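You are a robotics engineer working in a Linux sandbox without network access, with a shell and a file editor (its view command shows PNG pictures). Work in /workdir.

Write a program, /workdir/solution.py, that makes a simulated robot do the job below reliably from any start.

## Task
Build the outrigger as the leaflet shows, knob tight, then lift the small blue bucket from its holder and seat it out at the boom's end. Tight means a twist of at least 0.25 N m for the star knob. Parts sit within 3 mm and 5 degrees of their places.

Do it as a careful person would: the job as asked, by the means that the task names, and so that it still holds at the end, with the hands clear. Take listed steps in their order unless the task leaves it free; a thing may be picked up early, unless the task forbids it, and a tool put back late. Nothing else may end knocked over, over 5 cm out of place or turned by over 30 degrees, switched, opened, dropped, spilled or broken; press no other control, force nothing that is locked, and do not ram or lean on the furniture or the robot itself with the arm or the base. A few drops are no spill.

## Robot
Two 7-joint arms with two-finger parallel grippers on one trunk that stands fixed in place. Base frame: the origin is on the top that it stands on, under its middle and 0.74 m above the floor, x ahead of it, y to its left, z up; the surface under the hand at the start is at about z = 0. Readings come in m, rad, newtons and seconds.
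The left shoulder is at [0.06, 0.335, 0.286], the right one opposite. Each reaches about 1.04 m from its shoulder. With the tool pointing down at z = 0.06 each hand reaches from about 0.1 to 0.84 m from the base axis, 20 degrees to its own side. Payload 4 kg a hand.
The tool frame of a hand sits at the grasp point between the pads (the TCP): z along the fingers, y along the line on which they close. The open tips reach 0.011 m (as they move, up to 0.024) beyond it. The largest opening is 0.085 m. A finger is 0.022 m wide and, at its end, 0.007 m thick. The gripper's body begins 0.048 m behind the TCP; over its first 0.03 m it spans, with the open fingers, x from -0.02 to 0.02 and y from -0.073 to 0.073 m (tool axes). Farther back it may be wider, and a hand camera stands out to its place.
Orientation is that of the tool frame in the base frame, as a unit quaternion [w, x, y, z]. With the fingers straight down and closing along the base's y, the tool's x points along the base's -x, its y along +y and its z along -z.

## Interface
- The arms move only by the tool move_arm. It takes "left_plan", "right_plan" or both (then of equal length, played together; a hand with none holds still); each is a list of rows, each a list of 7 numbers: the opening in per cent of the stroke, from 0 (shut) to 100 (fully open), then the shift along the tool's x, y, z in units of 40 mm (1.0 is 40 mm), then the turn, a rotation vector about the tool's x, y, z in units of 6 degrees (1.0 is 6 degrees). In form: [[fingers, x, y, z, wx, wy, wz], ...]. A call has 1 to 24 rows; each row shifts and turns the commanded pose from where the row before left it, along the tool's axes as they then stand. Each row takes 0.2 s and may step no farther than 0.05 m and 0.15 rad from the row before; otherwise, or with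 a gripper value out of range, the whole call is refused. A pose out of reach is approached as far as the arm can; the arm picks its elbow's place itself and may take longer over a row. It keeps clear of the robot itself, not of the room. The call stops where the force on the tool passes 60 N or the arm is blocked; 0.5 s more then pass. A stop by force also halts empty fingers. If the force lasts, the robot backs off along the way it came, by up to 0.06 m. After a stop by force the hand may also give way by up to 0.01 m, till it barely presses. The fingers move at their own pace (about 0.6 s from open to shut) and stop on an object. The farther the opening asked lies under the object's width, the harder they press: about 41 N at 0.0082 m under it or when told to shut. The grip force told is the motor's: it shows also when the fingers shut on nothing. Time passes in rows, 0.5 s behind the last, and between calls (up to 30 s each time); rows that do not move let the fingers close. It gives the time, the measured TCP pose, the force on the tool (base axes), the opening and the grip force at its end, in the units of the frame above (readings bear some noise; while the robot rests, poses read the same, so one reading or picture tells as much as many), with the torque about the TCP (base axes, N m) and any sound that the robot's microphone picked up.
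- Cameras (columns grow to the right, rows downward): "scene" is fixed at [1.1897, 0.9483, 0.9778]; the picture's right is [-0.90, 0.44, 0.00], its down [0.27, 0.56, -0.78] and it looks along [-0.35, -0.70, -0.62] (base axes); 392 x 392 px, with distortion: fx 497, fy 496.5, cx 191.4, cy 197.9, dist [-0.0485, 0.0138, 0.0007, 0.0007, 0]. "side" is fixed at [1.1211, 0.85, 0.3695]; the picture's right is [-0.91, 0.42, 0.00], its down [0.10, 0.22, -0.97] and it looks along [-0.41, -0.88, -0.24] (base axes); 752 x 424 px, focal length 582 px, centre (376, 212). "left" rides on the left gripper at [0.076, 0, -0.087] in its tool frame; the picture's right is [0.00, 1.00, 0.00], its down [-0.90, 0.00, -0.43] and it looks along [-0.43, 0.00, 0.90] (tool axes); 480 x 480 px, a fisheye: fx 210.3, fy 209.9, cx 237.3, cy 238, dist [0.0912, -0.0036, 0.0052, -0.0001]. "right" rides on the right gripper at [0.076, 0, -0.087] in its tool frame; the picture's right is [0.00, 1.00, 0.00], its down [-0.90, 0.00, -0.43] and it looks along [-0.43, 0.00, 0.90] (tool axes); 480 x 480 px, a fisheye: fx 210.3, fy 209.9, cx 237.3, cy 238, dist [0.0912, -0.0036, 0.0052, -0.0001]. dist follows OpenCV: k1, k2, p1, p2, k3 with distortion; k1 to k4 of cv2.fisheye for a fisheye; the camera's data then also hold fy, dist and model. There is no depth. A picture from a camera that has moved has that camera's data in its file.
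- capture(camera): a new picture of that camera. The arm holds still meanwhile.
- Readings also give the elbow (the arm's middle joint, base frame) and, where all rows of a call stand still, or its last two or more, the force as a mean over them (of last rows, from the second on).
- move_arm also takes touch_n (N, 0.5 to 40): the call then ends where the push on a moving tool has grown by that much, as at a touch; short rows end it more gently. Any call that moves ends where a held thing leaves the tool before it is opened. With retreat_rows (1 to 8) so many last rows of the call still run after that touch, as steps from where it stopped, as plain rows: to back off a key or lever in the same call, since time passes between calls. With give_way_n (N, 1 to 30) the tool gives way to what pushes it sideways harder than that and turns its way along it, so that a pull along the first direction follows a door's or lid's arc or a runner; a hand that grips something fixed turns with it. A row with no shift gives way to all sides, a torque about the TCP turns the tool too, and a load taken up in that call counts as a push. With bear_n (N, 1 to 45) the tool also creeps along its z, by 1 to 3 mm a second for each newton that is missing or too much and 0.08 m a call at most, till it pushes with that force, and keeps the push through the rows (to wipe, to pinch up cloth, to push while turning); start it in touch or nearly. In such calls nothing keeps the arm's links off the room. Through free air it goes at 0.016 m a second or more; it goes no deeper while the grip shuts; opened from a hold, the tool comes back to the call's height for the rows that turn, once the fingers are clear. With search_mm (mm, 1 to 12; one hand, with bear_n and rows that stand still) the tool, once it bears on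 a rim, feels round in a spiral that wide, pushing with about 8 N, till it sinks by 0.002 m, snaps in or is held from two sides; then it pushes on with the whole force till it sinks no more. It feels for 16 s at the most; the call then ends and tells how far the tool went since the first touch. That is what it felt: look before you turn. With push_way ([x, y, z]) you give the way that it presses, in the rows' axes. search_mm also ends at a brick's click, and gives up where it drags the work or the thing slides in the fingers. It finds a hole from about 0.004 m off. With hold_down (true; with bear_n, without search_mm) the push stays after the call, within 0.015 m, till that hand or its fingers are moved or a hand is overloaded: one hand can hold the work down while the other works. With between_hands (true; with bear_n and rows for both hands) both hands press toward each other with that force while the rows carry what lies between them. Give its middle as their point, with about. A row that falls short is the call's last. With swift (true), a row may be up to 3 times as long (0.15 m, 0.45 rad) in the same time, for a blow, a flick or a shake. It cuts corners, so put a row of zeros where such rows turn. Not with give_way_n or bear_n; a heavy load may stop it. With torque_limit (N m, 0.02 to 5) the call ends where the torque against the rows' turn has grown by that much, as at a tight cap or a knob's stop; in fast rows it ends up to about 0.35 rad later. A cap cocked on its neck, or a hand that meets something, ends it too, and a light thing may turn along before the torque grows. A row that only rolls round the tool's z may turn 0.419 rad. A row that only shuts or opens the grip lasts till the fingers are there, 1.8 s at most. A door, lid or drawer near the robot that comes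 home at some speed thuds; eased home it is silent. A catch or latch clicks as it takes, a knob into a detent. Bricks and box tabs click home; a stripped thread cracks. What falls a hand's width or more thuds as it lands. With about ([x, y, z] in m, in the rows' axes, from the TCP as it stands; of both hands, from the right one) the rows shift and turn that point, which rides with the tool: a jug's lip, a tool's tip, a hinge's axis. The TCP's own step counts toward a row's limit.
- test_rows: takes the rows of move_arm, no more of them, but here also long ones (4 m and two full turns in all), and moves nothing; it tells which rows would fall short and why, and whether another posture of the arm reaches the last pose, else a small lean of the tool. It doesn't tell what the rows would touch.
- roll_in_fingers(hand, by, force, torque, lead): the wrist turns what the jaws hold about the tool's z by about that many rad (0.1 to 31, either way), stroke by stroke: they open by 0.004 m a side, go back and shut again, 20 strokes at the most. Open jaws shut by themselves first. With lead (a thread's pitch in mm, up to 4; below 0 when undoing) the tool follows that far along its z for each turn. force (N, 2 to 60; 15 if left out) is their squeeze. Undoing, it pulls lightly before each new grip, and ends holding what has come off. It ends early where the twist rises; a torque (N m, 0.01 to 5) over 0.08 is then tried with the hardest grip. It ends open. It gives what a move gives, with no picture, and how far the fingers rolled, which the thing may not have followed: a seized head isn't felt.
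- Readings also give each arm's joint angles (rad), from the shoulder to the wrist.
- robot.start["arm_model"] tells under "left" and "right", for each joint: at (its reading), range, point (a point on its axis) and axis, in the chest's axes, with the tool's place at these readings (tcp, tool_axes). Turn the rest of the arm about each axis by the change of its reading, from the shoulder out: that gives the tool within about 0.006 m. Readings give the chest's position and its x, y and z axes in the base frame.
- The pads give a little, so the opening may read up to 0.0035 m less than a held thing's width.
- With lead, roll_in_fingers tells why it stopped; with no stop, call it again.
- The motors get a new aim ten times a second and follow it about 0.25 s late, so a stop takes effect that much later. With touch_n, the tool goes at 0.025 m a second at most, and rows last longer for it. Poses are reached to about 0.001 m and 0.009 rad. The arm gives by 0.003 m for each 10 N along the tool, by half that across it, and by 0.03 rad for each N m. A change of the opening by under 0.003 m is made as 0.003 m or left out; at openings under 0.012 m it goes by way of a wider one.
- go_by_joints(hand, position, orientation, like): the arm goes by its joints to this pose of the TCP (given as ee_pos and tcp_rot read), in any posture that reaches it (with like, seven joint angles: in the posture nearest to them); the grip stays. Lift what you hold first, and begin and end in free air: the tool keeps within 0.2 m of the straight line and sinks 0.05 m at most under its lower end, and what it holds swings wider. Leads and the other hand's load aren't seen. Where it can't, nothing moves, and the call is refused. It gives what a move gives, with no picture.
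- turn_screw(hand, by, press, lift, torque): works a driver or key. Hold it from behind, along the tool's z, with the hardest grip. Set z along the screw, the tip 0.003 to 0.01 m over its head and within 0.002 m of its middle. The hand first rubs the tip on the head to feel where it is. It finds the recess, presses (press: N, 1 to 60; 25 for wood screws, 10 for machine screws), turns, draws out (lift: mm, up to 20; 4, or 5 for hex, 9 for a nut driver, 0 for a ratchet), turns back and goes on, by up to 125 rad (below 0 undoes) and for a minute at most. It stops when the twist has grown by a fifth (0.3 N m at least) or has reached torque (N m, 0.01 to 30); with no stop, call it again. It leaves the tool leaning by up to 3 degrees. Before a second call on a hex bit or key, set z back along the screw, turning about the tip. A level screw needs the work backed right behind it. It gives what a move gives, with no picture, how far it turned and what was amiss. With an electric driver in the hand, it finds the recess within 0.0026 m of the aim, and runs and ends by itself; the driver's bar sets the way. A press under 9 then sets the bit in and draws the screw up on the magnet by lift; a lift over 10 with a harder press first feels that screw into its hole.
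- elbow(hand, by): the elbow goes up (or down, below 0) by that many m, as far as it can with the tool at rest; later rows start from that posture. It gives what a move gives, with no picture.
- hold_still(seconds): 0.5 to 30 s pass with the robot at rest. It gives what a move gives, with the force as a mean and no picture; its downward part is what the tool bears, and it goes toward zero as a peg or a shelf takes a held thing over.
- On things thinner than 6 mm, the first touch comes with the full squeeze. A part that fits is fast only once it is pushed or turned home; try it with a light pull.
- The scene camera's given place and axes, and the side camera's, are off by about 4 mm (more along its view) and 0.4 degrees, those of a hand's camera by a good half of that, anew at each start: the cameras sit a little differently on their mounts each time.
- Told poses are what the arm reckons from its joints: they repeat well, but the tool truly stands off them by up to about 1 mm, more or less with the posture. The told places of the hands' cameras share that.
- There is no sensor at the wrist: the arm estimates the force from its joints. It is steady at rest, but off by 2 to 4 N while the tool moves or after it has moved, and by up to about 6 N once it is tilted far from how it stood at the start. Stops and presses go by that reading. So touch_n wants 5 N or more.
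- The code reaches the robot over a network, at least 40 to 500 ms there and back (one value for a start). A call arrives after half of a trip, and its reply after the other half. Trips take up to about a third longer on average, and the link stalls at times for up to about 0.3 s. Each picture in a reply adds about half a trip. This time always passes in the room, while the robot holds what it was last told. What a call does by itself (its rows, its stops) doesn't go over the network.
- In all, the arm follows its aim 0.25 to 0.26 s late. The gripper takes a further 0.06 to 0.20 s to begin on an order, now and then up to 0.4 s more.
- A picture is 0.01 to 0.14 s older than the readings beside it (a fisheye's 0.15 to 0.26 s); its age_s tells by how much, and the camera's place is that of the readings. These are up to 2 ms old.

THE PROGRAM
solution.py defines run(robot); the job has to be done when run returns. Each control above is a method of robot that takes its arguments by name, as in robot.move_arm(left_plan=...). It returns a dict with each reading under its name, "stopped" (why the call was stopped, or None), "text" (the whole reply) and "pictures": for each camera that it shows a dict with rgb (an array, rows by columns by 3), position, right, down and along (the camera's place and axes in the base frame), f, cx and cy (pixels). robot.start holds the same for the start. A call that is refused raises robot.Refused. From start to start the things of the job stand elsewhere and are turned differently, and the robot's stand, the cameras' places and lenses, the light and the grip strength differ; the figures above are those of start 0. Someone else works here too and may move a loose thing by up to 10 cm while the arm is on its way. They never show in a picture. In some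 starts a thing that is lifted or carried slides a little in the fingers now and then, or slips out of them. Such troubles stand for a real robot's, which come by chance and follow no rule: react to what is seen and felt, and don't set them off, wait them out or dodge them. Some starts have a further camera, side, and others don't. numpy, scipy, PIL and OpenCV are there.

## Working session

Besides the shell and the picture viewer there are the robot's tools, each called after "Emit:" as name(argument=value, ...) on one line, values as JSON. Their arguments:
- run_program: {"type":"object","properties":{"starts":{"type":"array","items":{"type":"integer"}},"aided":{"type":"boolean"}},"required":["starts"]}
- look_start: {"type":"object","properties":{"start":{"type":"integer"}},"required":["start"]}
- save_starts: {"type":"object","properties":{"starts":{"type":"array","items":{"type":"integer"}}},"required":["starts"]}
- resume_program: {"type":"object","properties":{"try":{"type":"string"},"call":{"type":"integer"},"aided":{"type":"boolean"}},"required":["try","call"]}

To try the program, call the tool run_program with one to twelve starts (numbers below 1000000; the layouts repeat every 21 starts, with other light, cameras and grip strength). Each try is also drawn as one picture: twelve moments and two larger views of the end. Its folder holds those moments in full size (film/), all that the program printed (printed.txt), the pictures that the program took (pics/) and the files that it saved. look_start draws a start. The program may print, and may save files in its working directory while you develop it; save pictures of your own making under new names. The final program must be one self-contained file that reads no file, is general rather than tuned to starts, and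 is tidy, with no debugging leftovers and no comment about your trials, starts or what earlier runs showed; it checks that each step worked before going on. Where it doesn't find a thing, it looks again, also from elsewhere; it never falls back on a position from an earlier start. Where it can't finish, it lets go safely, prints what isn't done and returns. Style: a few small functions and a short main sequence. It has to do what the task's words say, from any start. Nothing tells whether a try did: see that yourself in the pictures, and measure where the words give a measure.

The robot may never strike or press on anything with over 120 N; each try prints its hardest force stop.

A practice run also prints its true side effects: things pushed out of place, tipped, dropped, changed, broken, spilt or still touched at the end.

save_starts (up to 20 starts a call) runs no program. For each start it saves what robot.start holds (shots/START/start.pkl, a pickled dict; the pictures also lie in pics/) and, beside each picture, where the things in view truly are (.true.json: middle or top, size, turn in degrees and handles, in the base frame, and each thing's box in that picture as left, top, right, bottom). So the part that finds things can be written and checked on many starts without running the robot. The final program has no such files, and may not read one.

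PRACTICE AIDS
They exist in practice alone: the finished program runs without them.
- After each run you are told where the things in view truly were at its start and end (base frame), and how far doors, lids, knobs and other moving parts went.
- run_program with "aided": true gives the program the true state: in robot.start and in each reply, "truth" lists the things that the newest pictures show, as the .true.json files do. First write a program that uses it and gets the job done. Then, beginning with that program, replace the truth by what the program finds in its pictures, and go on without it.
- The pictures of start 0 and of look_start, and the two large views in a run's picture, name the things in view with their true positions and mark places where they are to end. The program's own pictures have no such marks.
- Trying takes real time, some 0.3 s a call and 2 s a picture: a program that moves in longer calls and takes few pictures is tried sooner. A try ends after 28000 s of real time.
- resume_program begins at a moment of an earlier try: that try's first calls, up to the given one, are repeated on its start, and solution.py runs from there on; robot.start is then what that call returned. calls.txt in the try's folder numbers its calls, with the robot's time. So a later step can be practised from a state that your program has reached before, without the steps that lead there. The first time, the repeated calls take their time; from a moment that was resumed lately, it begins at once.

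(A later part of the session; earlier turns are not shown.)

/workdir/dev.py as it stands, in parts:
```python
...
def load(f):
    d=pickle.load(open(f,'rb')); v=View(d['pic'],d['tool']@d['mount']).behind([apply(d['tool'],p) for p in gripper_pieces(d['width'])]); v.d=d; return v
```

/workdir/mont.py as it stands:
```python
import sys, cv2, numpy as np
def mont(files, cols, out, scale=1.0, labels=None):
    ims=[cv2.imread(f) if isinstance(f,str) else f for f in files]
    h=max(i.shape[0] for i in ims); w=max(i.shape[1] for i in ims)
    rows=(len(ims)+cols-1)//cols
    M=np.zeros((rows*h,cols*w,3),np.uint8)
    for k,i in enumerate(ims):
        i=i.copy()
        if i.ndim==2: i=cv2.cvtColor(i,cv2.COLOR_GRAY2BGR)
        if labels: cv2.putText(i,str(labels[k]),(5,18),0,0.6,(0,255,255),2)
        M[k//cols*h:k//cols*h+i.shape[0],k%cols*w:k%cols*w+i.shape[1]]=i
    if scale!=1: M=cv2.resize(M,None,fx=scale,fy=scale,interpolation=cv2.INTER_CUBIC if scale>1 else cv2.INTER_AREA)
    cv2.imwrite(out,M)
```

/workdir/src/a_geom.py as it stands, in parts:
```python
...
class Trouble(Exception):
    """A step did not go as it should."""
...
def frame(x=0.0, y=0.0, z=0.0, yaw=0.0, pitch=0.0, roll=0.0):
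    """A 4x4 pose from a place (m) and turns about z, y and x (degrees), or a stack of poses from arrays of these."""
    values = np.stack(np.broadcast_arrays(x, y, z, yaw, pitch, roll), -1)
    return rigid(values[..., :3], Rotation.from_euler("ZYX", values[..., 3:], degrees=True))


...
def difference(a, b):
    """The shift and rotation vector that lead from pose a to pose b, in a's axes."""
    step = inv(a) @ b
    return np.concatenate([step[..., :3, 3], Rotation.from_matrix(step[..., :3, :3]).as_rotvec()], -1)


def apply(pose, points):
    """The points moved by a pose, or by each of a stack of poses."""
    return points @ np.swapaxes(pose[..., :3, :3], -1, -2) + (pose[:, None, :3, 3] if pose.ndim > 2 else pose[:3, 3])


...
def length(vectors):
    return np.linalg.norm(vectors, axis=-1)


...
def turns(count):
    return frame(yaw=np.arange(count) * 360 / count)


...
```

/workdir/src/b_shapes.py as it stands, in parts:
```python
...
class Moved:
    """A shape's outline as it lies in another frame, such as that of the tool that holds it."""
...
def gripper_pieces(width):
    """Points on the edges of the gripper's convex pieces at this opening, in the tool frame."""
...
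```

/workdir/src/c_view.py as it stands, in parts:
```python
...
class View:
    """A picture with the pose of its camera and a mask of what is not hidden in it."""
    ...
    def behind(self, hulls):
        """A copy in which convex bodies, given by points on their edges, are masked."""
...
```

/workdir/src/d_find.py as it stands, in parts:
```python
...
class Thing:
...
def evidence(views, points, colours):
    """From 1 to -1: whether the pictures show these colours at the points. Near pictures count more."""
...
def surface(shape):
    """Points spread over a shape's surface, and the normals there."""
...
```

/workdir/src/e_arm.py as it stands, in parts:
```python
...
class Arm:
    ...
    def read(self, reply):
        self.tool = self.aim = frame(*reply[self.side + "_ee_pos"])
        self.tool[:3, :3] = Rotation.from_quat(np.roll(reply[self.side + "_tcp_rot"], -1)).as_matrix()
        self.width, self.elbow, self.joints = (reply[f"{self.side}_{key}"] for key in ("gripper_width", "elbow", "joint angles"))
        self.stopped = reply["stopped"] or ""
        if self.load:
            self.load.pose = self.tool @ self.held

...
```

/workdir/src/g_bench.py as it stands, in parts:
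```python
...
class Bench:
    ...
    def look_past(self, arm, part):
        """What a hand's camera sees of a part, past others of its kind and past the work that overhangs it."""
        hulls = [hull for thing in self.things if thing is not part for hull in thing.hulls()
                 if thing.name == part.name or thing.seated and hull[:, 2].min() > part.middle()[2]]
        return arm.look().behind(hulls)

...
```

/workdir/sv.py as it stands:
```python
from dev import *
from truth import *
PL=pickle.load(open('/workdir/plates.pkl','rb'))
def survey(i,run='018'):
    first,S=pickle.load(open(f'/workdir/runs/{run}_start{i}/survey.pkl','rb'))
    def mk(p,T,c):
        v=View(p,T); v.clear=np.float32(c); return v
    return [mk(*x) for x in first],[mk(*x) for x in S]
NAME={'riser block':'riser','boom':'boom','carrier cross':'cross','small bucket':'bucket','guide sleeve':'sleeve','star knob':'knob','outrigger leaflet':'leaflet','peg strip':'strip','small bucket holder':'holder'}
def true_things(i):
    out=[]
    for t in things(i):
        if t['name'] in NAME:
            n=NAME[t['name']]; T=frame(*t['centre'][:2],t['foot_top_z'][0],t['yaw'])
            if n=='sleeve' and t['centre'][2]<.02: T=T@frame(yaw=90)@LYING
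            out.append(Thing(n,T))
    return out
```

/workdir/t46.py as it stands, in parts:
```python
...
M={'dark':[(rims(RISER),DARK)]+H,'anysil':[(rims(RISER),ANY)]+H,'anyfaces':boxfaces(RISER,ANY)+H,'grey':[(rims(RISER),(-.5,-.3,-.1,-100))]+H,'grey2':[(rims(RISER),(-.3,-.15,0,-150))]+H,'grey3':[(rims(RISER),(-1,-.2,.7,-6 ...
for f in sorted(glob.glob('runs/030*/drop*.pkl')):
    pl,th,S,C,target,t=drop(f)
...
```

View /workdir/runs/040_start4009/fit38_hold_sleeve.jpg

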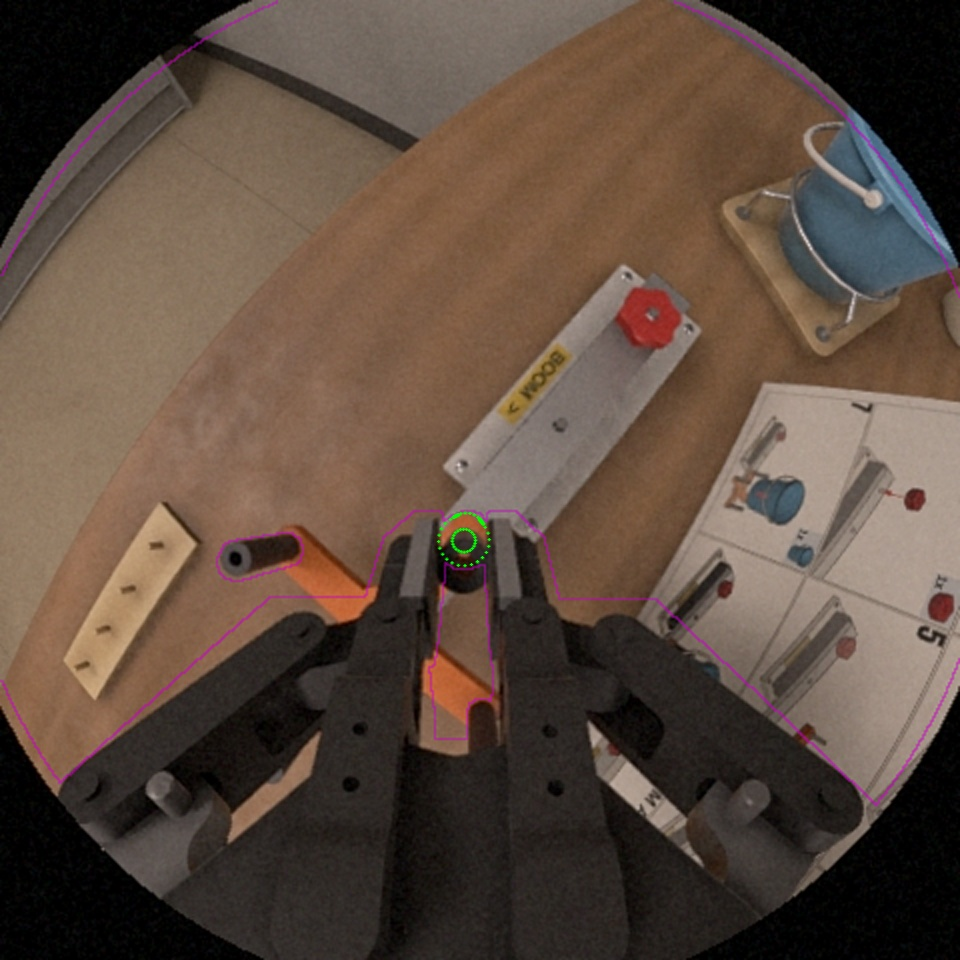

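```bash
cd /workdir && cat dev.py | head -50; ls t*.py | tr '\n' ' '; ls runs/*/hold*.pkl | wc -l; grep -l "hold[0-9]*.pkl\|hold\*" t*.py
```

```text
import pickle, sys, time, glob, os, collections
for f in sorted(glob.glob('/workdir/src/[a-z]_*.py')): exec(compile(open(f).read(), f, 'exec'))
np.set_printoptions(precision=2,suppress=True,linewidth=200)
sys.path.insert(0,'/workdir')
from mont import mont
def draw(view, items, scale=3, crop=None, gamma=0.8):
    im=(255*(view.picture['rgb'][...,::-1]/255.)**gamma).astype(np.uint8)
    im=im.copy(); edge=cv2.morphologyEx((view.clear>0).astype(np.uint8),cv2.MORPH_GRADIENT,np.ones((2,2)))>0
    im[edge]=(im[edge]*0.5+[100,0,100]).astype(np.uint8)
    im=cv2.resize(im,None,fx=scale,fy=scale,interpolation=cv2.INTER_CUBIC)
    for shape,pose in items:
        if isinstance(shape,str): shape=SHAPES[shape]
        pts=shape.outline(apply(inv(pose),view.pose[:3,3]))[0].mean(1) if shape.edges else shape.skin
        for p in view.pixels(apply(pose,pts)):
            cv2.circle(im,tuple(np.round(((p+.5)*scale-.5)*8).clip(-1e5,1e5).astype(int).tolist()),8 if scale>1 else 2,(0,255,0),-1,cv2.LINE_AA,3)
    if crop: im=im[crop[1]*scale:crop[3]*scale,crop[0]*scale:crop[2]*scale]
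    return im
def mm(d): return np.r_[d[:3]*1000,np.degrees(d[3:])]
def P(T): return mm(difference(np.eye(4),T))
def load(f):
    d=pickle.load(open(f,'rb')); v=View(d['pic'],d['tool']@d['mount']).behind([apply(d['tool'],p) for p in gripper_pieces(d['width'])]); v.d=d; return v
t1.py t10.py t11.py t12.py t13.py t14.py t15.py t16.py t17.py t18.py t19.py t2.py t20.py t21.py t22.py t23.py t24.py t25.py t26.py t27.py t28.py t29.py t3.py t30.py t31.py t32.py t33.py t34.py t35.py t36.py t37.py t38.py t39.py t4.py t40.py t41.py t42.py t43.py t44.py t45.py t46.py t47.py t48.py t49.py t5.py t50.py t51.py t52.py t53.py t54.py t55.py t56.py t6.py t60.py t61.py t62.py t63.py t7.py t70.py t71.py t72.py t73.py t74.py t8.py t9.py topmap.py truth.py 1566
t19.py
t40.py
t41.py
t47.py
t74.py
```

```bash
cd /workdir && cat t74.py; cat t47.py | head -40; grep -h "^hold\[" runs/0{3[4-9],40}_*/log.txt | awk '{print $2}' | sort | uniq -c
```

```text
from dev import *
import re
R=[]
for d in sorted(glob.glob('runs/03[38]_start*')):
    if '1021' in d and '038' in d: continue
    L=open(d+'/log.txt').read(); m=re.search(r'find_plate \[([^\]]*)\]',L)
    if not m: continue
    yaw=float(m.group(1).split()[5]); A=frame(yaw=yaw)[:3,:3]
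    for f in sorted(glob.glob(d+'/hold*.pkl')):
        k=int(f.split('hold')[-1][:-4]); p,T,tool,w,name,before,held=pickle.load(open(f,'rb'))
        m=re.search(r'hold\[%d\].*ERR \[([^\]]*)\]'%k,L)
        if not m or name in('bucket','boom'): continue
        e=A@np.array(m.group(1).split(),float); dd=(View(p).pose[:3,3]-(tool@CAMERA_MOUNT)[:3,3])*1000
        if length(e)<5: R.append([*e,*dd,np.degrees(np.arccos(-tool[2,2])),hash(d+str(round((inv(tool)@T)[2,3],4)))%1000])
R=np.array(R); print(len(R),'err std',R[:,:3].std(0),'mean',R[:,:3].mean(0),'diff std',R[:,3:6].std(0),R[:,3:6].mean(0))
print(np.corrcoef(R[:,:6].T)[:3,3:])
for lo,hi in((0,5),(5,25),(25,45),(45,90)):
    s=(R[:,6]>=lo)&(R[:,6]<hi); print(lo,hi,s.sum(),np.sqrt((R[s,:6]**2).mean(0)))
for g in np.unique(R[:,7])[:4]:
    print(R[R[:,7]==g][:8,:7].round(1))
from sv import *
def boxfaces(solid,tint):
    x,y,z,a,b,c,_=solid; out=faces(solid,tint)
    for s in (1,-1):
        out.append((apply(frame(x,y,z,roll=90*s),rims(block(0,0,2*a,2*c,0,b))[0]),tint))
        out.append((apply(frame(x,y,z,pitch=90*s),rims(block(0,0,2*c,2*b,0,a))[0]),tint))
    return out
NEW={'riser':Shape([RISER],boxfaces(RISER,ANY)+holes((-0.045, 0.045), 0.0045, 0.032)),'boom':Shape(SHAPES['boom'].solids,boxfaces(BOOM,ANY)+holes((-0.115, -0.025), 0.0045, 0.012))}
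if __name__=='__main__':
  for name in NEW:
    R=[];Hh=[]
    for f in sorted(glob.glob('runs/02[789]_*/fit*.pkl')):
        pic,pose,clear,n,before,after=pickle.load(open(f,'rb'))
        if n!=name: continue
        v=View(pic,pose); v.clear=np.float32(clear)
        a,sa=fit([v],SHAPES[n],before,FLAT); b,sb=fit([v],NEW[n],before,FLAT)
        if sa>.45: R.append([sa,sb,*mm(difference(a,b))[[0,1,5]]])
    R=np.array(R); print(name,len(R),'old/new share mean',R[:,:2].mean(0),'min',R[:,:2].min(0),'diff rms',np.sqrt((R[:,2:]**2).mean(0)),'max',abs(R[:,2:]).max(0))
    for f in sorted(glob.glob('runs/02[789]_*/hold*.pkl')):
        pic,pose,tool,width,n,before,after=pickle.load(open(f,'rb'))
        if n!=name: continue
        v=View(pic,pose).behind([apply(tool,p) for p in gripper_pieces(width)])
        sp=(0.002, 0.0005, 0.002, 0.03, 0.04, 0.01)
        a,sa=fit([v],Held(SHAPES[n],after),tool,sp); b,sb=fit([v],Held(NEW[n],after),tool,sp)
        Hh.append([sa,sb,*mm(difference(a,b))])
    R=np.array(Hh); print('  hold',len(R),'share mean',R[:,:2].mean(0),'min',R[:,:2].min(0),'diff rms',np.sqrt((R[:,2:]**2).mean(0)),'max',abs(R[:,2:]).max(0))
     77 boom
     41 bucket
     53 cross
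     46 knob
     78 riser
    230 sleeve
```

```bash
cd /workdir && cat > t80.py <<'EOF'
from dev import *
import re
TN={'riser':.016,'boom':.0125,'cross':.024,'bucket':.068,'sleeve':.029,'knob':.009}
def cases(pat='runs/0[34]*_start*'):
    for d in sorted(glob.glob(pat)):
        if not os.path.exists(d+'/log.txt'): continue
        L=open(d+'/log.txt').read(); m=re.search(r'find_plate \[([^\]]*)\]',L)
        if not m: continue
        yaw=float(m.group(1).split()[5]); A=frame(yaw=yaw)[:3,:3]
        for f in sorted(glob.glob(d+'/hold*.pkl')):
            k=int(f.split('hold')[-1][:-4])
            m=re.search(r'hold\[%d\].*moved \[([^\]]*)\].*ERR \[([^\]]*)\]'%k,L)
            if not m: continue
            yield f,A@np.array(m.group(2).split(),float),np.array(m.group(1).split(),float)
if __name__=='__main__':
    n=collections.Counter()
    for f,e,mv in cases():
        p,T,tool,w,name,before,held=pickle.load(open(f,'rb')); n[name]+=1
        if length(e)>3.5 or length(mv[:3])>5: print(f[5:],name,'err',e.round(1),'moved',mv,'lean',np.degrees(np.arccos(-tool[2,2])).round(),'w',round(w*1000,1))
    print(n)
EOF
python3 t80.py | cut -c1-150
```

```text
030_start131/hold45.pkl riser err [ 0.9  1.  -1.7] moved [-0.4  0.5  9.9  0.2 -5.5  0.7] lean 0.0 w 36.4
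030_start147/hold10.pkl boom err [-0.  -0.5 12.5] moved [ 3.7  0.1  6.6 -0.1 -2.9 -0.3] lean 0.0 w 33.9
030_start152/hold10.pkl boom err [-0.3 -0.1 13. ] moved [ 4.6  0.1  6.9 -0.1 -2.7 -0.2] lean 0.0 w 34.0
030_start152/hold31.pkl boom err [1.  2.1 6.8] moved [-3.   1.1  5.1  2.1  0.5 -0.1] lean 14.0 w 35.2
030_start152/hold32.pkl boom err [-0.1  2.  13.7] moved [-0.8 -0.6  6.9  0.5  1.6  0.2] lean 13.0 w 35.2
030_start152/hold33.pkl boom err [ 1.1 -1.4 12.2] moved [-1.4 -0.2 -1.3  2.2 -2.5  0.1] lean 14.0 w 34.0
030_start152/hold34.pkl boom err [ 1.   0.1 12.7] moved [ 0.6  0.3  0.   1.6 -2.1 -0.2] lean 10.0 w 34.0
030_start166/hold11.pkl boom err [-0.1  0.3 11.8] moved [-0.1 -0.1  5.9 -0.2 -2.9 -0. ] lean 0.0 w 34.0
030_start166/hold15.pkl boom err [ 0.2  0.5 11.9] moved [-0.5  0.7  2.2  2.8 -2.6  0.7] lean 21.0 w 34.3
030_start166/hold16.pkl boom err [-0.8  0.1 11.7] moved [ 0.   0.1  0.1  0.4 -0.  -0. ] lean 23.0 w 34.3
030_start166/hold17.pkl boom err [ 0.6 -0.1 12.9] moved [ 1.1  0.5  0.7  1.7 -2.6 -1. ] lean 23.0 w 34.0
030_start166/hold18.pkl boom err [ 0.2  0.1 12.6] moved [ 0.1  0.2 -0.2  1.2 -2.9 -0.1] lean 25.0 w 34.0
030_start166/hold22.pkl boom err [ 2.3 -2.9 11.3] moved [ 1.5  0.5  1.5  1.7 -2.8  1.2] lean 17.0 w 35.2
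030_start166/hold23.pkl boom err [-2.   3.4 11.9] moved [ 0.4  0.1 -0.8  0.  -0.9 -0.3] lean 19.0 w 34.8
030_start166/hold24.pkl boom err [-1.8  1.8 12.1] moved [ 1.6  0.7  0.1  1.4 -3.1 -1.5] lean 20.0 w 34.0
030_start166/hold25.pkl boom err [-1.4  1.7 12.3] moved [ 1.2  0.2  0.3  1.5 -2.6 -0.2] lean 22.0 w 34.0
030_start166/hold29.pkl boom err [ 0.6  0.8 11.6] moved [-1.1  0.9  4.   3.3 -3.   0. ] lean 13.0 w 34.8
030_start166/hold30.pkl boom err [ 0.3  1.  12.1] moved [ 0.  -0.1 -0.5  0.8 -0.2  0.3] lean 14.0 w 34.3
030_start166/hold31.pkl boom err [ 1.4  0.8 12.1] moved [ 0.5  0.2  0.2  1.3 -2.9 -0.8] lean 14.0 w 34.0
030_start166/hold32.pkl boom err [ 1.6  0.4 12.1] moved [ 0.5  0.3  0.3  2.  -3.3 -0.2] lean 17.0 w 34.0
030_start166/hold36.pkl boom err [ 0.8  0.1 12.6] moved [-0.6  0.4  2.1  2.  -2.7  0.8] lean 30.0 w 34.3
030_start166/hold37.pkl boom err [-0.2  0.4 12.7] moved [ 0.   0.1 -0.   0.2 -0.  -0. ] lean 33.0 w 34.3
030_start166/hold38.pkl boom err [ 0.6  0.4 13.9] moved [ 1.3  0.4  0.8  1.2 -3.  -1. ] lean 33.0 w 34.0
030_start166/hold39.pkl boom err [-0.1 -0.9 12.9] moved [-0.3  0.1 -1.3  0.7 -3.   0.1] lean 36.0 w 34.0
030_start187/hold20.pkl knob err [-3.1 -2.4 -3.1] moved [-3.9  0.4 -3.9  0.7  8.2 -0. ] lean 0.0 w 38.9
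030_start187/hold23.pkl knob err [ 2.8 -1.6 -1.4] moved [-0.3  0.3 -1.4  0.2  0.2 -0. ] lean 0.0 w 40.0
031_start147/hold05.pkl riser err [-0.5  0.  -0.5] moved [-0.5 -0.3 13.2 -0.6 15.6  0.2] lean 1.0 w 36.0
032_start170/hold08.pkl riser err [ 0.4 -0.1 -0.9] moved [  0.5   0.  -21.2   0.2   0.2   0. ] lean 0.0 w 36.0
032_start170/hold23.pkl sleeve err [ 0.6  1.4 18.9] moved [-0.1  0.3 -0.9  0.2  0.1  0. ] lean 0.0 w 15.9
032_start170/hold24.pkl sleeve err [100.   17.1  35.4] moved [ 0.  -0.   0.1 -0.  -0.   0. ] lean 0.0 w 15.9
032_start170/hold27.pkl boom err [ 0.   0.6 19.3] moved [ 0.4 -0.2  0.1 -0.3 -0.6  0.1] lean 0.0 w 34.0
032_start170/hold33.pkl boom err [ 1.1  1.4 20.7] moved [ 0.3 -0.1  1.7  0.5 -0.6  0.1] lean 0.0 w 34.0
032_start170/hold34.pkl boom err [-168.3 -151.4  103.8] moved [-0.4 -0.3  0.8 -1.2  1.1  0.1] lean 1.0 w 34.0
032_start175/hold02.pkl riser err [0.5 0.2 0.1] moved [ -0.5  -0.1 -20.5  -0.3   0.3   0. ] lean 0.0 w 36.1
032_start175/hold16.pkl boom err [0.  0.4 0.6] moved [ 0.2  0.1 -5.2  0.4  0.6 -0.1] lean 1.0 w 33.9
032_start217/hold91.pkl sleeve err [-1.4 -0.1 -0.6] moved [-2.2 -0.5 -5.2 -0.2  4.7 -0.1] lean 60.0 w 15.9
032_start246/hold37.pkl sleeve err [-2.4  0.7 -3.8] moved [-2.   0.  -3.5  0.  -0.4 -0. ] lean 0.0 w 16.1
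032_start246/hold38.pkl sleeve err [-1.7 -0.3 -3.4] moved [ 0.8  0.1  0.5  0.  -0.7 -0. ] lean 0.0 w 16.1
033_start1013/hold38.pkl sleeve err [ 1.1 -0.5  3.9] moved [-0.4  0.1  4.3  0.1  0.3 -0. ] lean 30.0 w 15.6
033_start1013/hold39.pkl sleeve err [ 0.3 -1.1  3.7] moved [ 0.1 -0.1 -0.3 -0.  -0.1  0. ] lean 30.0 w 15.6
033_start1018/hold35.pkl sleeve err [-2.9  0.4  2.2] moved [ 1.7  0.   2.3  0.  -9.2  0. ] lean 0.0 w 16.1
033_start1018/hold50.pkl bucket err [-0.7 -0.3 -0.4] moved [ 4.5  0.7 -4.  -0.7 -1.9 -1.4] lean 17.0 w 9.1
033_start1027/hold37.pkl sleeve err [  1.9   0.5 -12.3] moved [ -0.4  -0.  -12.5   0.4   2.6   0. ] lean 30.0 w 15.2
033_start1027/hold38.pkl sleeve err [  1.8  -1.8 -13. ] moved [ 0.3 -0.1 -0.8 -0.1 -0.2 -0. ] lean 27.0 w 15.2
033_start1027/hold43.pkl bucket err [ 0.5  0.2 -0.6] moved [ 2.6  0.8  7.2 -0.2 -1.   0.2] lean 9.0 w 8.3
038_start1011/hold07.pkl boom err [-0.5 -0.5 -1.5] moved [ 0.9  1.2 -5.2  1.2 -6.1 -0.4] lean 12.0 w 34.6
038_start1011/hold08.pkl boom err [ 0.2 -1.4 -2. ] moved [  2.3   0.9  -5.9   1.4 -11.1  -1.2] lean 17.0 w 33.8
038_start1011/hold50.pkl bucket err [-0.9 -0.9 -0.5] moved [ -2.1   6.9 -20.5   3.5   0.9   0.3] lean 8.0 w 9.1
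038_start1015/hold55.pkl bucket err [ 0.4 -0.2 -1.3] moved [ 1.5  7.8  6.7  2.3 -0.8  0.5] lean 10.0 w 9.9
038_start1021/hold101.pkl riser err [-2.1 -4.   8.6] moved [-0.7  0.6  1.5  0.2  1.2  0.8] lean 2.0 w 36.0
038_start1021/hold103.pkl riser err [-3.4 -2.9  8.3] moved [-1.3  0.5  1.9  0.8  1.4  0.5] lean 2.0 w 36.0
038_start1021/hold129.pkl riser err [ 0.9 -3.6  8.7] moved [-0.1 -2.2 -0.4 -0.5  0.5  1.1] lean 0.0 w 36.4
038_start1021/hold130.pkl riser err [2.1 3.9 8.5] moved [ 0.1  0.  -0.   0.1  0.1 -0.1] lean 1.0 w 36.0
038_start1021/hold132.pkl riser err [2.8 3.4 8.5] moved [-0.5 -0.2  1.3  0.6  1.4 -1.3] lean 2.0 w 36.0
038_start1021/hold134.pkl riser err [2.1 4.  8.4] moved [ 0.1  0.1  2.8 -0.2  0.3  0.5] lean 3.0 w 36.0
038_start1021/hold202.pkl riser err [-1.3 -2.3  9.5] moved [-0.3  2.8  0.4  0.7 -1.3  1.4] lean 20.0 w 36.4
038_start1021/hold203.pkl riser err [2.5 1.2 8.9] moved [-0.1 -0.3 -0.1 -0.5  0.1 -0.2] lean 21.0 w 36.4
038_start1021/hold205.pkl riser err [3.  1.5 7.6] moved [  4.6  -0.1  -0.1  -0.  -12.3  -0.8] lean 19.0 w 36.0
038_start1021/hold207.pkl riser err [ 3.4 -1.4  7.6] moved [ 2.2  0.3  1.9  0.7 -4.3 -0.5] lean 38.0 w 36.0
038_start1021/hold230.pkl riser err [-0.7 -0.7  0.1] moved [-6.8  0.4 -8.1  0.6  0.4  0.3] lean 22.0 w 36.0
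038_start1021/hold255.pkl riser err [2.7 4.6 8.2] moved [-6.1  2.6  8.4  0.6 -0.1  0.6] lean 0.0 w 36.0
038_start1021/hold256.pkl riser err [2.6 3.5 8.3] moved [ 0.   0.   0.1 -0.   0.1  0. ] lean 0.0 w 36.0
038_start1021/hold258.pkl riser err [3.1 4.  8.7] moved [  1.7   0.1   1.    0.2 -10.2  -0.3] lean 0.0 w 36.0
038_start1021/hold260.pkl riser err [2.9 3.  8.9] moved [  1.3  -0.    1.2  -0.3 -10.1   0.1] lean 10.0 w 36.0
038_start1021/hold40.pkl riser err [ 1.1 -3.6  8.4] moved [ 0.6 -2.9  0.1 -0.9  0.4  1. ] lean 0.0 w 36.4
038_start1021/hold41.pkl riser err [3.  3.9 8.6] moved [ 0.  -0.1 -0.1 -0.2 -0.1 -0.1] lean 1.0 w 36.0
038_start1021/hold43.pkl riser err [3.4 4.2 8.9] moved [-3.2  0.1  1.3  0.1  9.8 -0.5] lean 1.0 w 36.0
038_start1021/hold45.pkl riser err [2.5 2.7 9.2] moved [ 1.   0.2  1.3  0.6 -3.3 -0. ] lean 9.0 w 36.0
038_start1021/hold69.pkl riser err [-1.2  5.2  8.2] moved [ 0.2 -2.6 -0.3 -0.5 -0.5  0.3] lean 1.0 w 36.0
038_start1021/hold70.pkl riser err [-2.9 -3.8  8.6] moved [-0.1 -0.1 -0.1 -0.2  0.1  0.1] lean 1.0 w 36.0
038_start1021/hold72.pkl riser err [-2.6 -3.7  8.2] moved [ 0.5 -0.1  1.5 -0.1 -1.7 -0.5] lean 2.0 w 36.0
038_start1021/hold74.pkl riser err [-2.4 -3.1  8.1] moved [-0.4  0.   3.4  0.4  2.5  0.7] lean 0.0 w 36.0
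038_start1021/hold98.pkl riser err [ 1.6 -4.   9.6] moved [ 0.5  2.3  0.7  0.5 -0.3 -0.4] lean 0.0 w 36.0
038_start1021/hold99.pkl riser err [-2.9 -2.9  8.8] moved [ 0.  -0.2 -0.5 -0.5  0.3  0.1] lean 1.0 w 36.0
038_start2023/hold62.pkl sleeve err [-0.3 -0.7 -1.2] moved [  7.6  -0.1   0.4   0.  -10.7  -0. ] lean 20.0 w 16.1
038_start2036/hold19.pkl knob err [0.  0.4 0. ] moved [-4.8  1.3  1.3 -0.4 -1.3 -0. ] lean 10.0 w 38.3
040_start4000/hold31.pkl sleeve err [-2.6  0.4 -3.5] moved [-1.6 -0.  -3.4 -0.  -0.9  0. ] lean 0.0 w 15.9
040_start4000/hold32.pkl sleeve err [-2.7 -0.7 -3.5] moved [-0.1  0.  -0.   0.   0.1 -0. ] lean 1.0 w 15.9
040_start4001/hold54.pkl bucket err [ 0.4 -0.1  0.2] moved [-1.7  4.5 -1.7  1.7 -0.  -1.1] lean 8.0 w 8.9
040_start4003/hold59.pkl bucket err [-0.5  0.1 -0.5] moved [ 6.1 -0.8  0.8 -0.5 -2.   1.1] lean 9.0 w 8.9
040_start4005/hold68.pkl riser err [-0.9  0.4  3.6] moved [ 1.2  3.   0.5  0.  -0.2  2.2] lean 20.0 w 32.0
040_start4007/hold05.pkl riser err [ 0.1 -0.2 -1. ] moved [ 1.6  0.2 -8.9  0.3  0.1  0.2] lean 0.0 w 36.0
040_start4008/hold54.pkl bucket err [-0.3 -0.2  0.3] moved [ 0.9  4.6 -2.1  1.4 -0.2  0.7] lean 9.0 w 8.8
040_start4009/hold38.pkl sleeve err [  6.6  -0.7 -12.9] moved [ -6.1   1.4 -13.2   0.1  -0.   -0. ] lean 30.0 w 15.2
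Counter({'sleeve': 444, 'boom': 189, 'riser': 167, 'knob': 109, 'cross': 100, 'bucket': 62})
```

```bash
cd /workdir && cat > t81.py <<'EOF'
from t80 import *
import dev, types
def data(names,pat='runs/0[34]*_start*'):
    out=[]
    for f,e,mv in cases(pat):
        if '038_start1021' in f or '032_start170' in f or f.startswith('runs/030') and 0: continue
        p,T,tool,w,name,before,held=pickle.load(open(f,'rb'))
        if name not in names or name=='boom' and f.startswith('runs/030'): continue
        out.append((f,p,T,tool,w,name,before,held,apply(tool@held,np.array([0,0,TN[name]]))-e/1000))
    return out
def run1(c,fn):
    f,p,T,tool,w,name,before,held,truth=c
    v=View(p,T).behind([apply(tool,q) for q in gripper_pieces(w)])
    arm=types.SimpleNamespace(tool=tool,held=before,load=Thing(name,tool@before),width=w,span=w+.001)
    bench=types.SimpleNamespace(look_past=lambda a,b:v)
    try: fn(bench,arm)
    except Trouble: return np.full(3,np.nan)
    return (apply(tool@arm.held,np.array([0,0,TN[name]]))-truth)*1000
def report(D,fn,lim=3.0):
    E=np.array([run1(c,fn) for c in D])
    for c,e in zip(D,E):
        if not length(e[:2])<lim*.7 or not abs(e[2])<lim*1.5: print('  ',c[0][5:],c[5],e.round(1),'lean',np.degrees(np.arccos(-c[3][2,2])).round(),'before err',((apply(c[3]@c[6],np.array([0,0,TN[c[5]]]))-c[8])*1000).round(1))
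    print(len(D),'nan',np.isnan(E[:,0]).sum(),'rms',np.sqrt(np.nanmean(E**2,0)),'xy>1.5',(length(E[:,:2])>1.5).sum(),flush=True); return E
if __name__=='__main__':
    t=time.time(); D=data(sys.argv[1].split(',')); report(D,dev.measure_hold); print(time.time()-t)
EOF
python3 t81.py sleeve
```

```text
   032_start238/hold44.pkl sleeve [-2.1  1.1 -0.8] lean 0.0 before err [-1.9  1.2  0.4]
   032_start238/hold49.pkl sleeve [-1.2  1.9 -1.3] lean 10.0 before err [-1.2  1.8 -0.5]
   032_start246/hold37.pkl sleeve [-2.4  0.7 -3.8] lean 0.0 before err [-0.2  0.7 -0.3]
   033_start1027/hold37.pkl sleeve [  1.9   0.5 -12.3] lean 30.0 before err [1.  0.7 0.2]
   033_start1027/hold38.pkl sleeve [  1.8  -1.8 -13. ] lean 27.0 before err [  1.7  -1.6 -12.2]
   038_start2023/hold63.pkl sleeve [-1.2 -3.2  0.7] lean 60.0 before err [-1.1 -3.2  0.6]
   040_start4000/hold32.pkl sleeve [-2.7 -0.7 -3.5] lean 1.0 before err [-2.6 -0.7 -3.5]
   040_start4009/hold38.pkl sleeve [  6.6  -0.7 -12.9] lean 30.0 before err [0.5 0.1 0.4]
442 nan 0 rms [0.63 0.56 1.28] xy>1.5 22
12.341126203536987
```

```bash
cd /workdir && cat > t82.py <<'EOF'
from t81 import *
def variant(W,verbose=False):
  def measure_hold(bench, arm):
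    view, small = bench.look_past(arm, arm.load), arm.load.name in ("sleeve", "knob")
    spread = (0.002, 0.0002, 0.003, 0.003, 0.02, 0.003) if small else (0.002, 0.0005, 0.002, 0.03, 0.04, 0.01)
    pads = arm.tool @ frame(pitch=np.degrees(np.arctan2(-arm.tool[2, 0], -arm.tool[2, 2])))
    local, spins = inv(pads) @ arm.tool @ arm.held, turns(36)[:6] if arm.load.name == "knob" else turns(1)
    outline = max((Moved(arm.load.shape, local @ spin) for spin in spins), key=lambda outline: fit([view], outline, pads, spread)[1])
    def judged(guess, spread):
        pose, share = fit([view], outline, guess, spread)
        col=evidence([view], apply(pose @ local, surface(arm.load.shape)[0]), LOOKS[arm.load.name][0]).mean()
        return share + W * col, share, pose, col
    sag = judged(pads, (0.0001, *spread[1:]))
    if verbose: print('sag',round(sag[1],2),round(sag[3],2),mm(difference(pads,sag[2])))
    for slides, enough in SLIDES:
        slid = max((judged(pads @ slide, spread) for slide in slides), key=lambda found: found[0])
        if verbose: print('slid',round(slid[1],2),round(slid[3],2),mm(difference(pads,slid[2])))
        _, share, pose, _ = slid if slid[0] > sag[0] + 0.07 else sag
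        if share > enough:
            arm.held = inv(arm.tool) @ pose @ local
            return
    raise Trouble('')
  return measure_hold
if __name__=='__main__':
    D=data(['sleeve'])
    for c in D:
        if c[0][5:] in('040_start4009/hold38.pkl','033_start1027/hold37.pkl','032_start246/hold37.pkl','040_start4000/hold31.pkl'): print(c[0]); run1(c,variant(0.,True)); run1(c,variant(.5,True))
    for W in(.25,.5): report(D,variant(W))
EOF
python3 t82.py
```

```text
runs/032_start246/hold37.pkl
sag 0.55 0.31 [ 0.   -0.05 -5.07  0.04  2.79  0.  ]
slid 0.55 0.31 [ 0.19 -0.05 -5.27  0.04  2.68  0.  ]
slid 0.75 0.47 [-2.46 -0.02  3.51  0.01  0.44  0.  ]
sag 0.55 0.31 [ 0.   -0.05 -5.07  0.04  2.79  0.  ]
slid 0.55 0.31 [ 0.19 -0.05 -5.27  0.04  2.68  0.  ]
slid 0.75 0.47 [-2.46 -0.02  3.51  0.01  0.44  0.  ]
runs/033_start1027/hold37.pkl
sag 0.64 -0.02 [ 0.   -0.11  1.27  0.12  0.11 -0.01]
slid 0.59 -0.03 [-0.25 -0.07  1.69  0.12  0.63 -0.01]
slid 0.71 0.21 [-2.59 -0.02 12.88  0.06  2.67 -0.  ]
sag 0.64 -0.02 [ 0.   -0.11  1.27  0.12  0.11 -0.01]
slid 0.59 -0.03 [-0.25 -0.07  1.69  0.12  0.63 -0.01]
slid 0.71 0.21 [-2.59 -0.02 12.88  0.06  2.67 -0.  ]
runs/040_start4000/hold31.pkl
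sag 0.98 0.42 [ 0.   -0.02  0.61 -0.   -0.12  0.  ]
slid 0.98 0.42 [ 0.05 -0.02  0.53  0.   -0.15  0.  ]
sag 0.98 0.42 [ 0.   -0.02  0.61 -0.   -0.12  0.  ]
slid 0.98 0.42 [ 0.05 -0.02  0.53  0.   -0.15  0.  ]
runs/040_start4009/hold38.pkl
sag 0.56 -0.02 [-0.02  0.04 -0.39  0.04  0.11  0.  ]
slid 0.65 -0.0 [-0.5   0.    1.44  0.05  0.46 -0.  ]
slid 0.67 -0.5 [ 6.24  0.19 13.26 -0.07 -0.02  0.02]
sag 0.56 -0.02 [-0.02  0.04 -0.39  0.04  0.11  0.  ]
slid 0.65 -0.0 [-0.5   0.    1.44  0.05  0.46 -0.  ]
slid 0.46 0.63 [ 0.13  0.09  4.12 -0.01 -4.98  0.01]
slid 0.69 0.21 [ -0.23   0.15   9.57  -0.03 -11.71   0.01]
   032_start211/hold50.pkl sleeve [  0.5  -0.3 -11.8] lean 30.0 before err [ 0.1  0.7 -0.9]
   032_start238/hold44.pkl sleeve [-2.1  1.1 -0.8] lean 0.0 before err [-1.9  1.2  0.4]
   032_start238/hold49.pkl sleeve [-1.2  1.9 -1.3] lean 10.0 before err [-1.2  1.8 -0.5]
   032_start246/hold37.pkl sleeve [-2.4  0.7 -3.8] lean 0.0 before err [-0.2  0.7 -0.3]
   033_start1018/hold36.pkl sleeve [-2.1  0.5 -1.6] lean 9.0 before err [-2.9  0.3  2.7]
   033_start1018/hold40.pkl sleeve [-4.   1.6 -6.7] lean 0.0 before err [-0.   1.1 -0.3]
   033_start1018/hold41.pkl sleeve [-3.5 -0.3 -3.6] lean 0.0 before err [-1.9  0.1 -1.6]
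   033_start1027/hold37.pkl sleeve [  1.9   0.5 -12.3] lean 30.0 before err [1.  0.7 0.2]
   033_start1027/hold38.pkl sleeve [  1.8  -1.8 -13. ] lean 27.0 before err [  1.7  -1.6 -12.2]
   038_start2023/hold63.pkl sleeve [-1.2 -3.2  0.7] lean 60.0 before err [-1.1 -3.2  0.6]
   040_start4000/hold32.pkl sleeve [-2.7 -0.7 -3.5] lean 1.0 before err [-2.6 -0.7 -3.5]
   040_start4009/hold38.pkl sleeve [ -1.1   0.4 -11.3] lean 30.0 before err [0.5 0.1 0.4]
442 nan 0 rms [0.6  0.56 1.4 ] xy>1.5 21
   032_start211/hold50.pkl sleeve [nan nan nan] lean 30.0 before err [ 0.1  0.7 -0.9]
   032_start217/hold91.pkl sleeve [ 0.9 -0.5 -5.6] lean 60.0 before err [-6.7  0.4 -0.5]
   032_start238/hold44.pkl sleeve [-2.1  1.1 -0.8] lean 0.0 before err [-1.9  1.2  0.4]
   032_start238/hold49.pkl sleeve [-1.2  1.9 -1.3] lean 10.0 before err [-1.2  1.8 -0.5]
   032_start246/hold37.pkl sleeve [-2.4  0.7 -3.8] lean 0.0 before err [-0.2  0.7 -0.3]
   033_start1018/hold22.pkl sleeve [-4.4  1.2 -6.4] lean 0.0 before err [-0.1  1.3  0. ]
   033_start1018/hold36.pkl sleeve [-7.1 -1.5 -7.1] lean 9.0 before err [-2.9  0.3  2.7]
   033_start1018/hold40.pkl sleeve [-4.   1.6 -6.7] lean 0.0 before err [-0.   1.1 -0.3]
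   033_start1018/hold41.pkl sleeve [-3.5 -0.3 -3.6] lean 0.0 before err [-1.9  0.1 -1.6]
   033_start1027/hold37.pkl sleeve [  1.9   0.5 -12.3] lean 30.0 before err [1.  0.7 0.2]
   033_start1027/hold38.pkl sleeve [  1.8  -1.8 -13. ] lean 27.0 before err [  1.7  -1.6 -12.2]
   038_start2023/hold62.pkl sleeve [-2.1 -0.8 -6.2] lean 20.0 before err [-0.4 -0.9  1.1]
   038_start2023/hold63.pkl sleeve [-1.2 -3.2  0.7] lean 60.0 before err [-1.1 -3.2  0.6]
   040_start4000/hold32.pkl sleeve [-2.7 -0.7 -3.5] lean 1.0 before err [-2.6 -0.7 -3.5]
   040_start4009/hold38.pkl sleeve [-7.2  0.5 -9.8] lean 30.0 before err [0.5 0.1 0.4]
442 nan 1 rms [0.8  0.56 1.39] xy>1.5 24
```

```bash
cd /workdir && n=$(grep -n "plan_step bucket" runs/040_start4006/log.txt | head -1 | cut -d: -f1); sed -n "$n,+26p" runs/040_start4006/log.txt | cut -c1-230; ls runs/040_start4006/pics | tail -60 | tr '\n' ' ' | cut -c1-900; ls runs/040_start4006/*bucket*
```

```text
plan_step bucket right cost 0.3 pick [ -0.65   0.54   0.15 -53.61  -0.     8.5 ] place [ 54.1    0.38   0.2  -99.08   0.     8.5 ] [0.0s]
  #329 t966 move_arm {'left_plan': 11} p[313.7  74.6 339.5] F[-0.6  1.2 -1.2] w33.5  
  #330 t970 move_arm {'right_plan': 16} p[ 638.7 -309.6  194.9] F[-0.2 -1.8  0.7] w42.5  
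refit[66] bucket share 0.94 moved [-0.4  0.8  0.  -0.  -0.   0.1] at [-263.7   -1.6   14.1   -0.     0.    -9.2] ERR [ 0.  0. -0.]
  #332 t972 move_arm {'right_plan': 7} p[ 638.6 -310.8  169.6] F[0.5 0.2 1.6] w42.5  
  #333 t974 move_arm {'right_plan': 7, 'touch_n': 10} p[ 638.4 -310.4  145.6] F[ 0.  -1.9  2.7] w42.5  
  #334 t976 move_arm {'right_plan': 4} p[ 638.8 -310.4  146. ] F[-0.6 -1.2  3. ] w8.7  
  #335 t979 move_arm {'right_plan': 10} p[ 638.8 -309.5  204.9] F[-0.2 -1.  -0.7] w9.6  
fit_part TROUBLE the bucket lies askew in the fingers
  #337 t982 move_arm {'right_plan': 10} p[ 639.  -311.3  220.7] F[-0.9 -0.7 -0.3] w0.0 q[ 0.4  0.7  0.8  1.3 -0.7  1.3 -0.5] stopped in row 6 (right hand): the held thing left the tool 
  #338 t987 move_arm {'right_plan': 12, 'touch_n': 8} p[ 638.9 -311.7  126.1] F[ 0.1 -0.6  1. ] w0.0  
  #339 t989 move_arm {'right_plan': 4} p[ 638.6 -312.   126.3] F[-0.3 -2.2  1.9] w42.8  
  #340 t991 move_arm {'right_plan': 7} p[ 638.8 -310.8  151.1] F[-0.3 -3.  -0.3] w42.8  
  #341 t993 move_arm {'right_plan': 8} p[ 639.2 -311.2  181.6] F[-0.6 -1.6  0.4] w42.8  
  #342 t995 move_arm {'right_plan': 7} p[ 638.9 -311.3  199.5] F[-0.1 -1.7  1.4] w42.8  
  #343 t999 move_arm {'left_plan': 16} p[407.2 423.4 339.8] F[0.1 0.8 0.8] w33.5  
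  #344 t1002 move_arm {'right_plan': 14} p[ 507.5 -105.4  372. ] F[ 1.  -1.7  0.9] w42.8  
  #345 t1006 move_arm {'right_plan': 13} p[325.7   8.3 370.7] F[ 0.5 -2.5  1.6] w42.8  
refit[67] bucket share 0.00 moved [0. 0. 0. 0. 0. 0.] at [203.7  -0.5  70.   -0.   -0.  179.9] ERR [471.   17.4  38.9]
  #347 t1010 move_arm {'right_plan': 17} p[ 656.  -195.3  319. ] F[ 0.7 -0.5  0.1] w42.8  
  #349 t1013 move_arm {'right_plan': 12} p[497.5 -22.1 319.6] F[ 2.6 -2.6  0.9] w42.8  
  #351 t1016 move_arm {'right_plan': 12} p[320.6  99.7 320.3] F[ 2.9 -1.5  1.2] w42.8  
  #353 t1022 move_arm {'left_plan': 17} p[ 67.6 807.1 364.6] F[0.6 1.  1.1] w33.5  
  #354 t1026 move_arm {'left_plan': 16} p[-330.6  719.2  379.9] F[-2.3  3.   0.7] w33.5  
  #355 t1029 move_arm {'right_plan': 11} p[159.  189.2 319.5] F[ 1.9 -1.3 -0.2] w42.8  
  #357 t1033 move_arm {'right_plan': 14} p[ 448.  -124.9  331. ] F[ 0.7 -1.   1.1] w42.8  
  #358 t1036 move_arm {'right_plan': 13} p[ 409.  -423.   340.7] F[-0.8  0.   1.7] w42.8  
608_right.json 608_right.png 611_right.json 611_right.png 614_right.json 614_right.png 619_right.json 619_right.png 621_right.json 621_right.png 623_right.json 623_right.png 625_right.json 625_right.png 627_right.json 627_right.png 629_right.json 629_right.png 631_right.json 631_right.png 633_right.json 633_right.png 638_left.json 638_left.png 641_right.json 641_right.png 644_right.json 644_right.png 647_right.json 647_right.png 652_right.json 652_right.png 654_right.json 654_right.png 656_right.json 656_right.png 658_right.json 658_right.png 660_right.json 660_right.png 662_right.json 662_right.png 664_right.json 664_right.png 666_right.json 666_right.png 671_left.json 671_left.png 673_right.json 673_right.png 676_right.json 676_right.png 679_right.json 679_right.png 683_right.json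 683_right.png 685_right.json 685_right.png 688_right.json 688_right.png 
runs/040_start4006/fit66_bucket.jpg
runs/040_start4006/fit67_bucket.jpg
runs/040_start4006/fit68_fallen_bucket.jpg
runs/040_start4006/fit69_fallen_bucket.jpg
runs/040_start4006/fit70_bucket.jpg
runs/040_start4006/fit71_bucket.jpg
runs/040_start4006/fit72_bucket.jpg
runs/040_start4006/fit73_bucket.jpg
runs/040_start4006/fit74_bucket.jpg
runs/040_start4006/fit75_bucket.jpg
runs/040_start4006/fit76_bucket.jpg
runs/040_start4006/fit77_bucket.jpg
```

```bash
cd /workdir && for d in runs/0{27,28,29,30,33,38,40}_*; do [ -f $d/log.txt ] || continue; if grep -q "plan_step bucket" $d/log.txt; then echo -n "$(basename $d):"; sed -n "$(grep -n 'plan_step bucket' $d/log.txt | head -1 | cut -d: -f1),\$p" $d/log.txt | grep "fit_part TROUBLE" | head -2 | cut -c17-70 | tr '\n' ';'; echo; fi; done | awk -F: '{n++; if ($2!="") print} END{print n}'; grep -h "TROUBLE" runs/0{33,38,40}_*/log.txt | grep "^fit_part" | sort | uniq -c | sort -rn | head -30; cat chaos.py
```

```text
028_start10: there is no clear way for the right arm; there is no clear way for the right arm;
040_start4001: the held thing left the tool;
040_start4006: the bucket lies askew in the fingers; no bucket was found;
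40
     18 fit_part TROUBLE there is no clear way for the right arm
     12 fit_part TROUBLE the held thing left the tool
      9 fit_part TROUBLE there is no way to bring the sleeve to its seat
      9 fit_part TROUBLE no bucket was found
      7 fit_part TROUBLE there is no way to bring the boom to its seat
      7 fit_part TROUBLE the riser is not where it was
      6 fit_part TROUBLE the riser did not go onto its seat
      2 fit_part TROUBLE the sleeve is not on its seat
      2 fit_part TROUBLE the right arm fell short
      2 fit_part TROUBLE the knob is not where it was
      2 fit_part TROUBLE the fingers missed the boom
      2 fit_part TROUBLE the cross is not in the fingers
      2 fit_part TROUBLE the boom is not in the fingers
      2 fit_part TROUBLE no riser was found
      1 fit_part TROUBLE the sleeve is not where it was
      1 fit_part TROUBLE the left arm fell short
      1 fit_part TROUBLE the cross is not where it was
      1 fit_part TROUBLE the bucket lies askew in the fingers
      1 fit_part TROUBLE the boom is not where it was
# dev harness: opens the fingers somewhere on the way, to see how dropped parts come to rest
import wrap, dev, os, pickle, numpy as np
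from dev import *
from wrap import log
PARTS=['riser','boom','knob','cross','sleeve','bucket']
def go(robot,collect=True,most=4,stop=True):
    S=int(os.getcwd().split('start')[-1]); target=PARTS[S//21%6]; rng=np.random.default_rng(S); n=[0]; armed=[False]
    _carry=dev.carry
    def carry(bench,plan,entry,base=None):
        armed[0]=bool(base) and plan.thing.name==target and n[0]<most
        try: return _carry(bench,plan,entry,base)
        finally: armed[0]=False
    dev.carry=carry
    _play=Arm.play
    def play(arm,poses,**how):
        if armed[0] and arm.load and len(poses)>6 and not how:
            armed[0]=False; n[0]+=1; k=int(len(poses)*rng.uniform(.45,1))
            seq=poses[:k+4]; seq=seq+[seq[-1]]*3; ops=[0]*k+[arm.wide]*(len(seq)-k)
            for a in range(0,len(seq),24) if len(seq)<=24 else (0,len(seq)-12):
                b=len(seq) if a or len(seq)<=24 else len(seq)-12
                for c in range(a,b,24):
                    part=seq[c:min(c+24,b)]
                    rows=[[o,*(difference(p,q)/ROW).tolist()] for o,p,q in zip(ops[c:],[arm.aim,*part],part)]
                    arm.read(arm.robot.move_arm(**{arm.side+'_plan':rows}))
            log(f'DROP {n[0]} {target} at row {k}/{len(poses)} from {wrap.rel(poses[min(k,len(poses)-1)]@arm.held)}')
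            pending[0]=True
            raise Trouble('dropped on purpose')
        return _play(arm,poses,**how)
    Arm.play=play
    pending=[False]
    _survey=Bench.survey
    def survey(b,*a,**k):
        _survey(b,*a,**k)
        if pending[0]:
            pending[0]=False; tn=wrap.TN[target][0]
            tr=[t for t in wrap.SPY[0].all.values() if t['name']==tn]
            log('TRUE',[(wrap.rel(frame(*t['centre']))[:3].tolist(),t.get('foot_top_z'),t.get('yaw')) for t in tr], 'FOUND',len(b.named(target)))
            if collect and len(b.named(target))<COUNTS[target] or collect and target!='sleeve' and abs(tr[0]['centre'][2]-wrap.TN[target][1])>.002:
                V=[]
                for t in tr[:1]:
                    for T in turns(3): V+=b.look_over(np.array([*t['centre'][:2],max(t['centre'][2],.05)+.19])+apply(T,np.array([.09,0,0])))
                pickle.dump((b.plate.pose,[(t.name,t.pose,t.seated) for t in b.things],[(v.picture,v.pose,v.clear>0) for v in b.views],[(v.picture,v.pose,v.clear>0) for v in V],target,list(wrap.SPY[0].all.values())),open(f'drop{n[0]}.pkl','wb'))
                if len(b.named(target))<COUNTS[target]: raise robot.Refused('collected')
    Bench.survey=survey
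    if stop: dev.STEPS_ALL=list(STEPS)
    if stop and PARTS.index(target)>2: dev.tighten=lambda b,k:None if False else _tighten(b,k)
    _do=dev.do_step
    def do_step(b,step):
        if stop and PARTS.index(step.name)>PARTS.index(target): raise robot.Refused('enough')
        return _do(b,step)
    dev.do_step=do_step
    wrap.go(robot)
_tighten=dev.tighten
```

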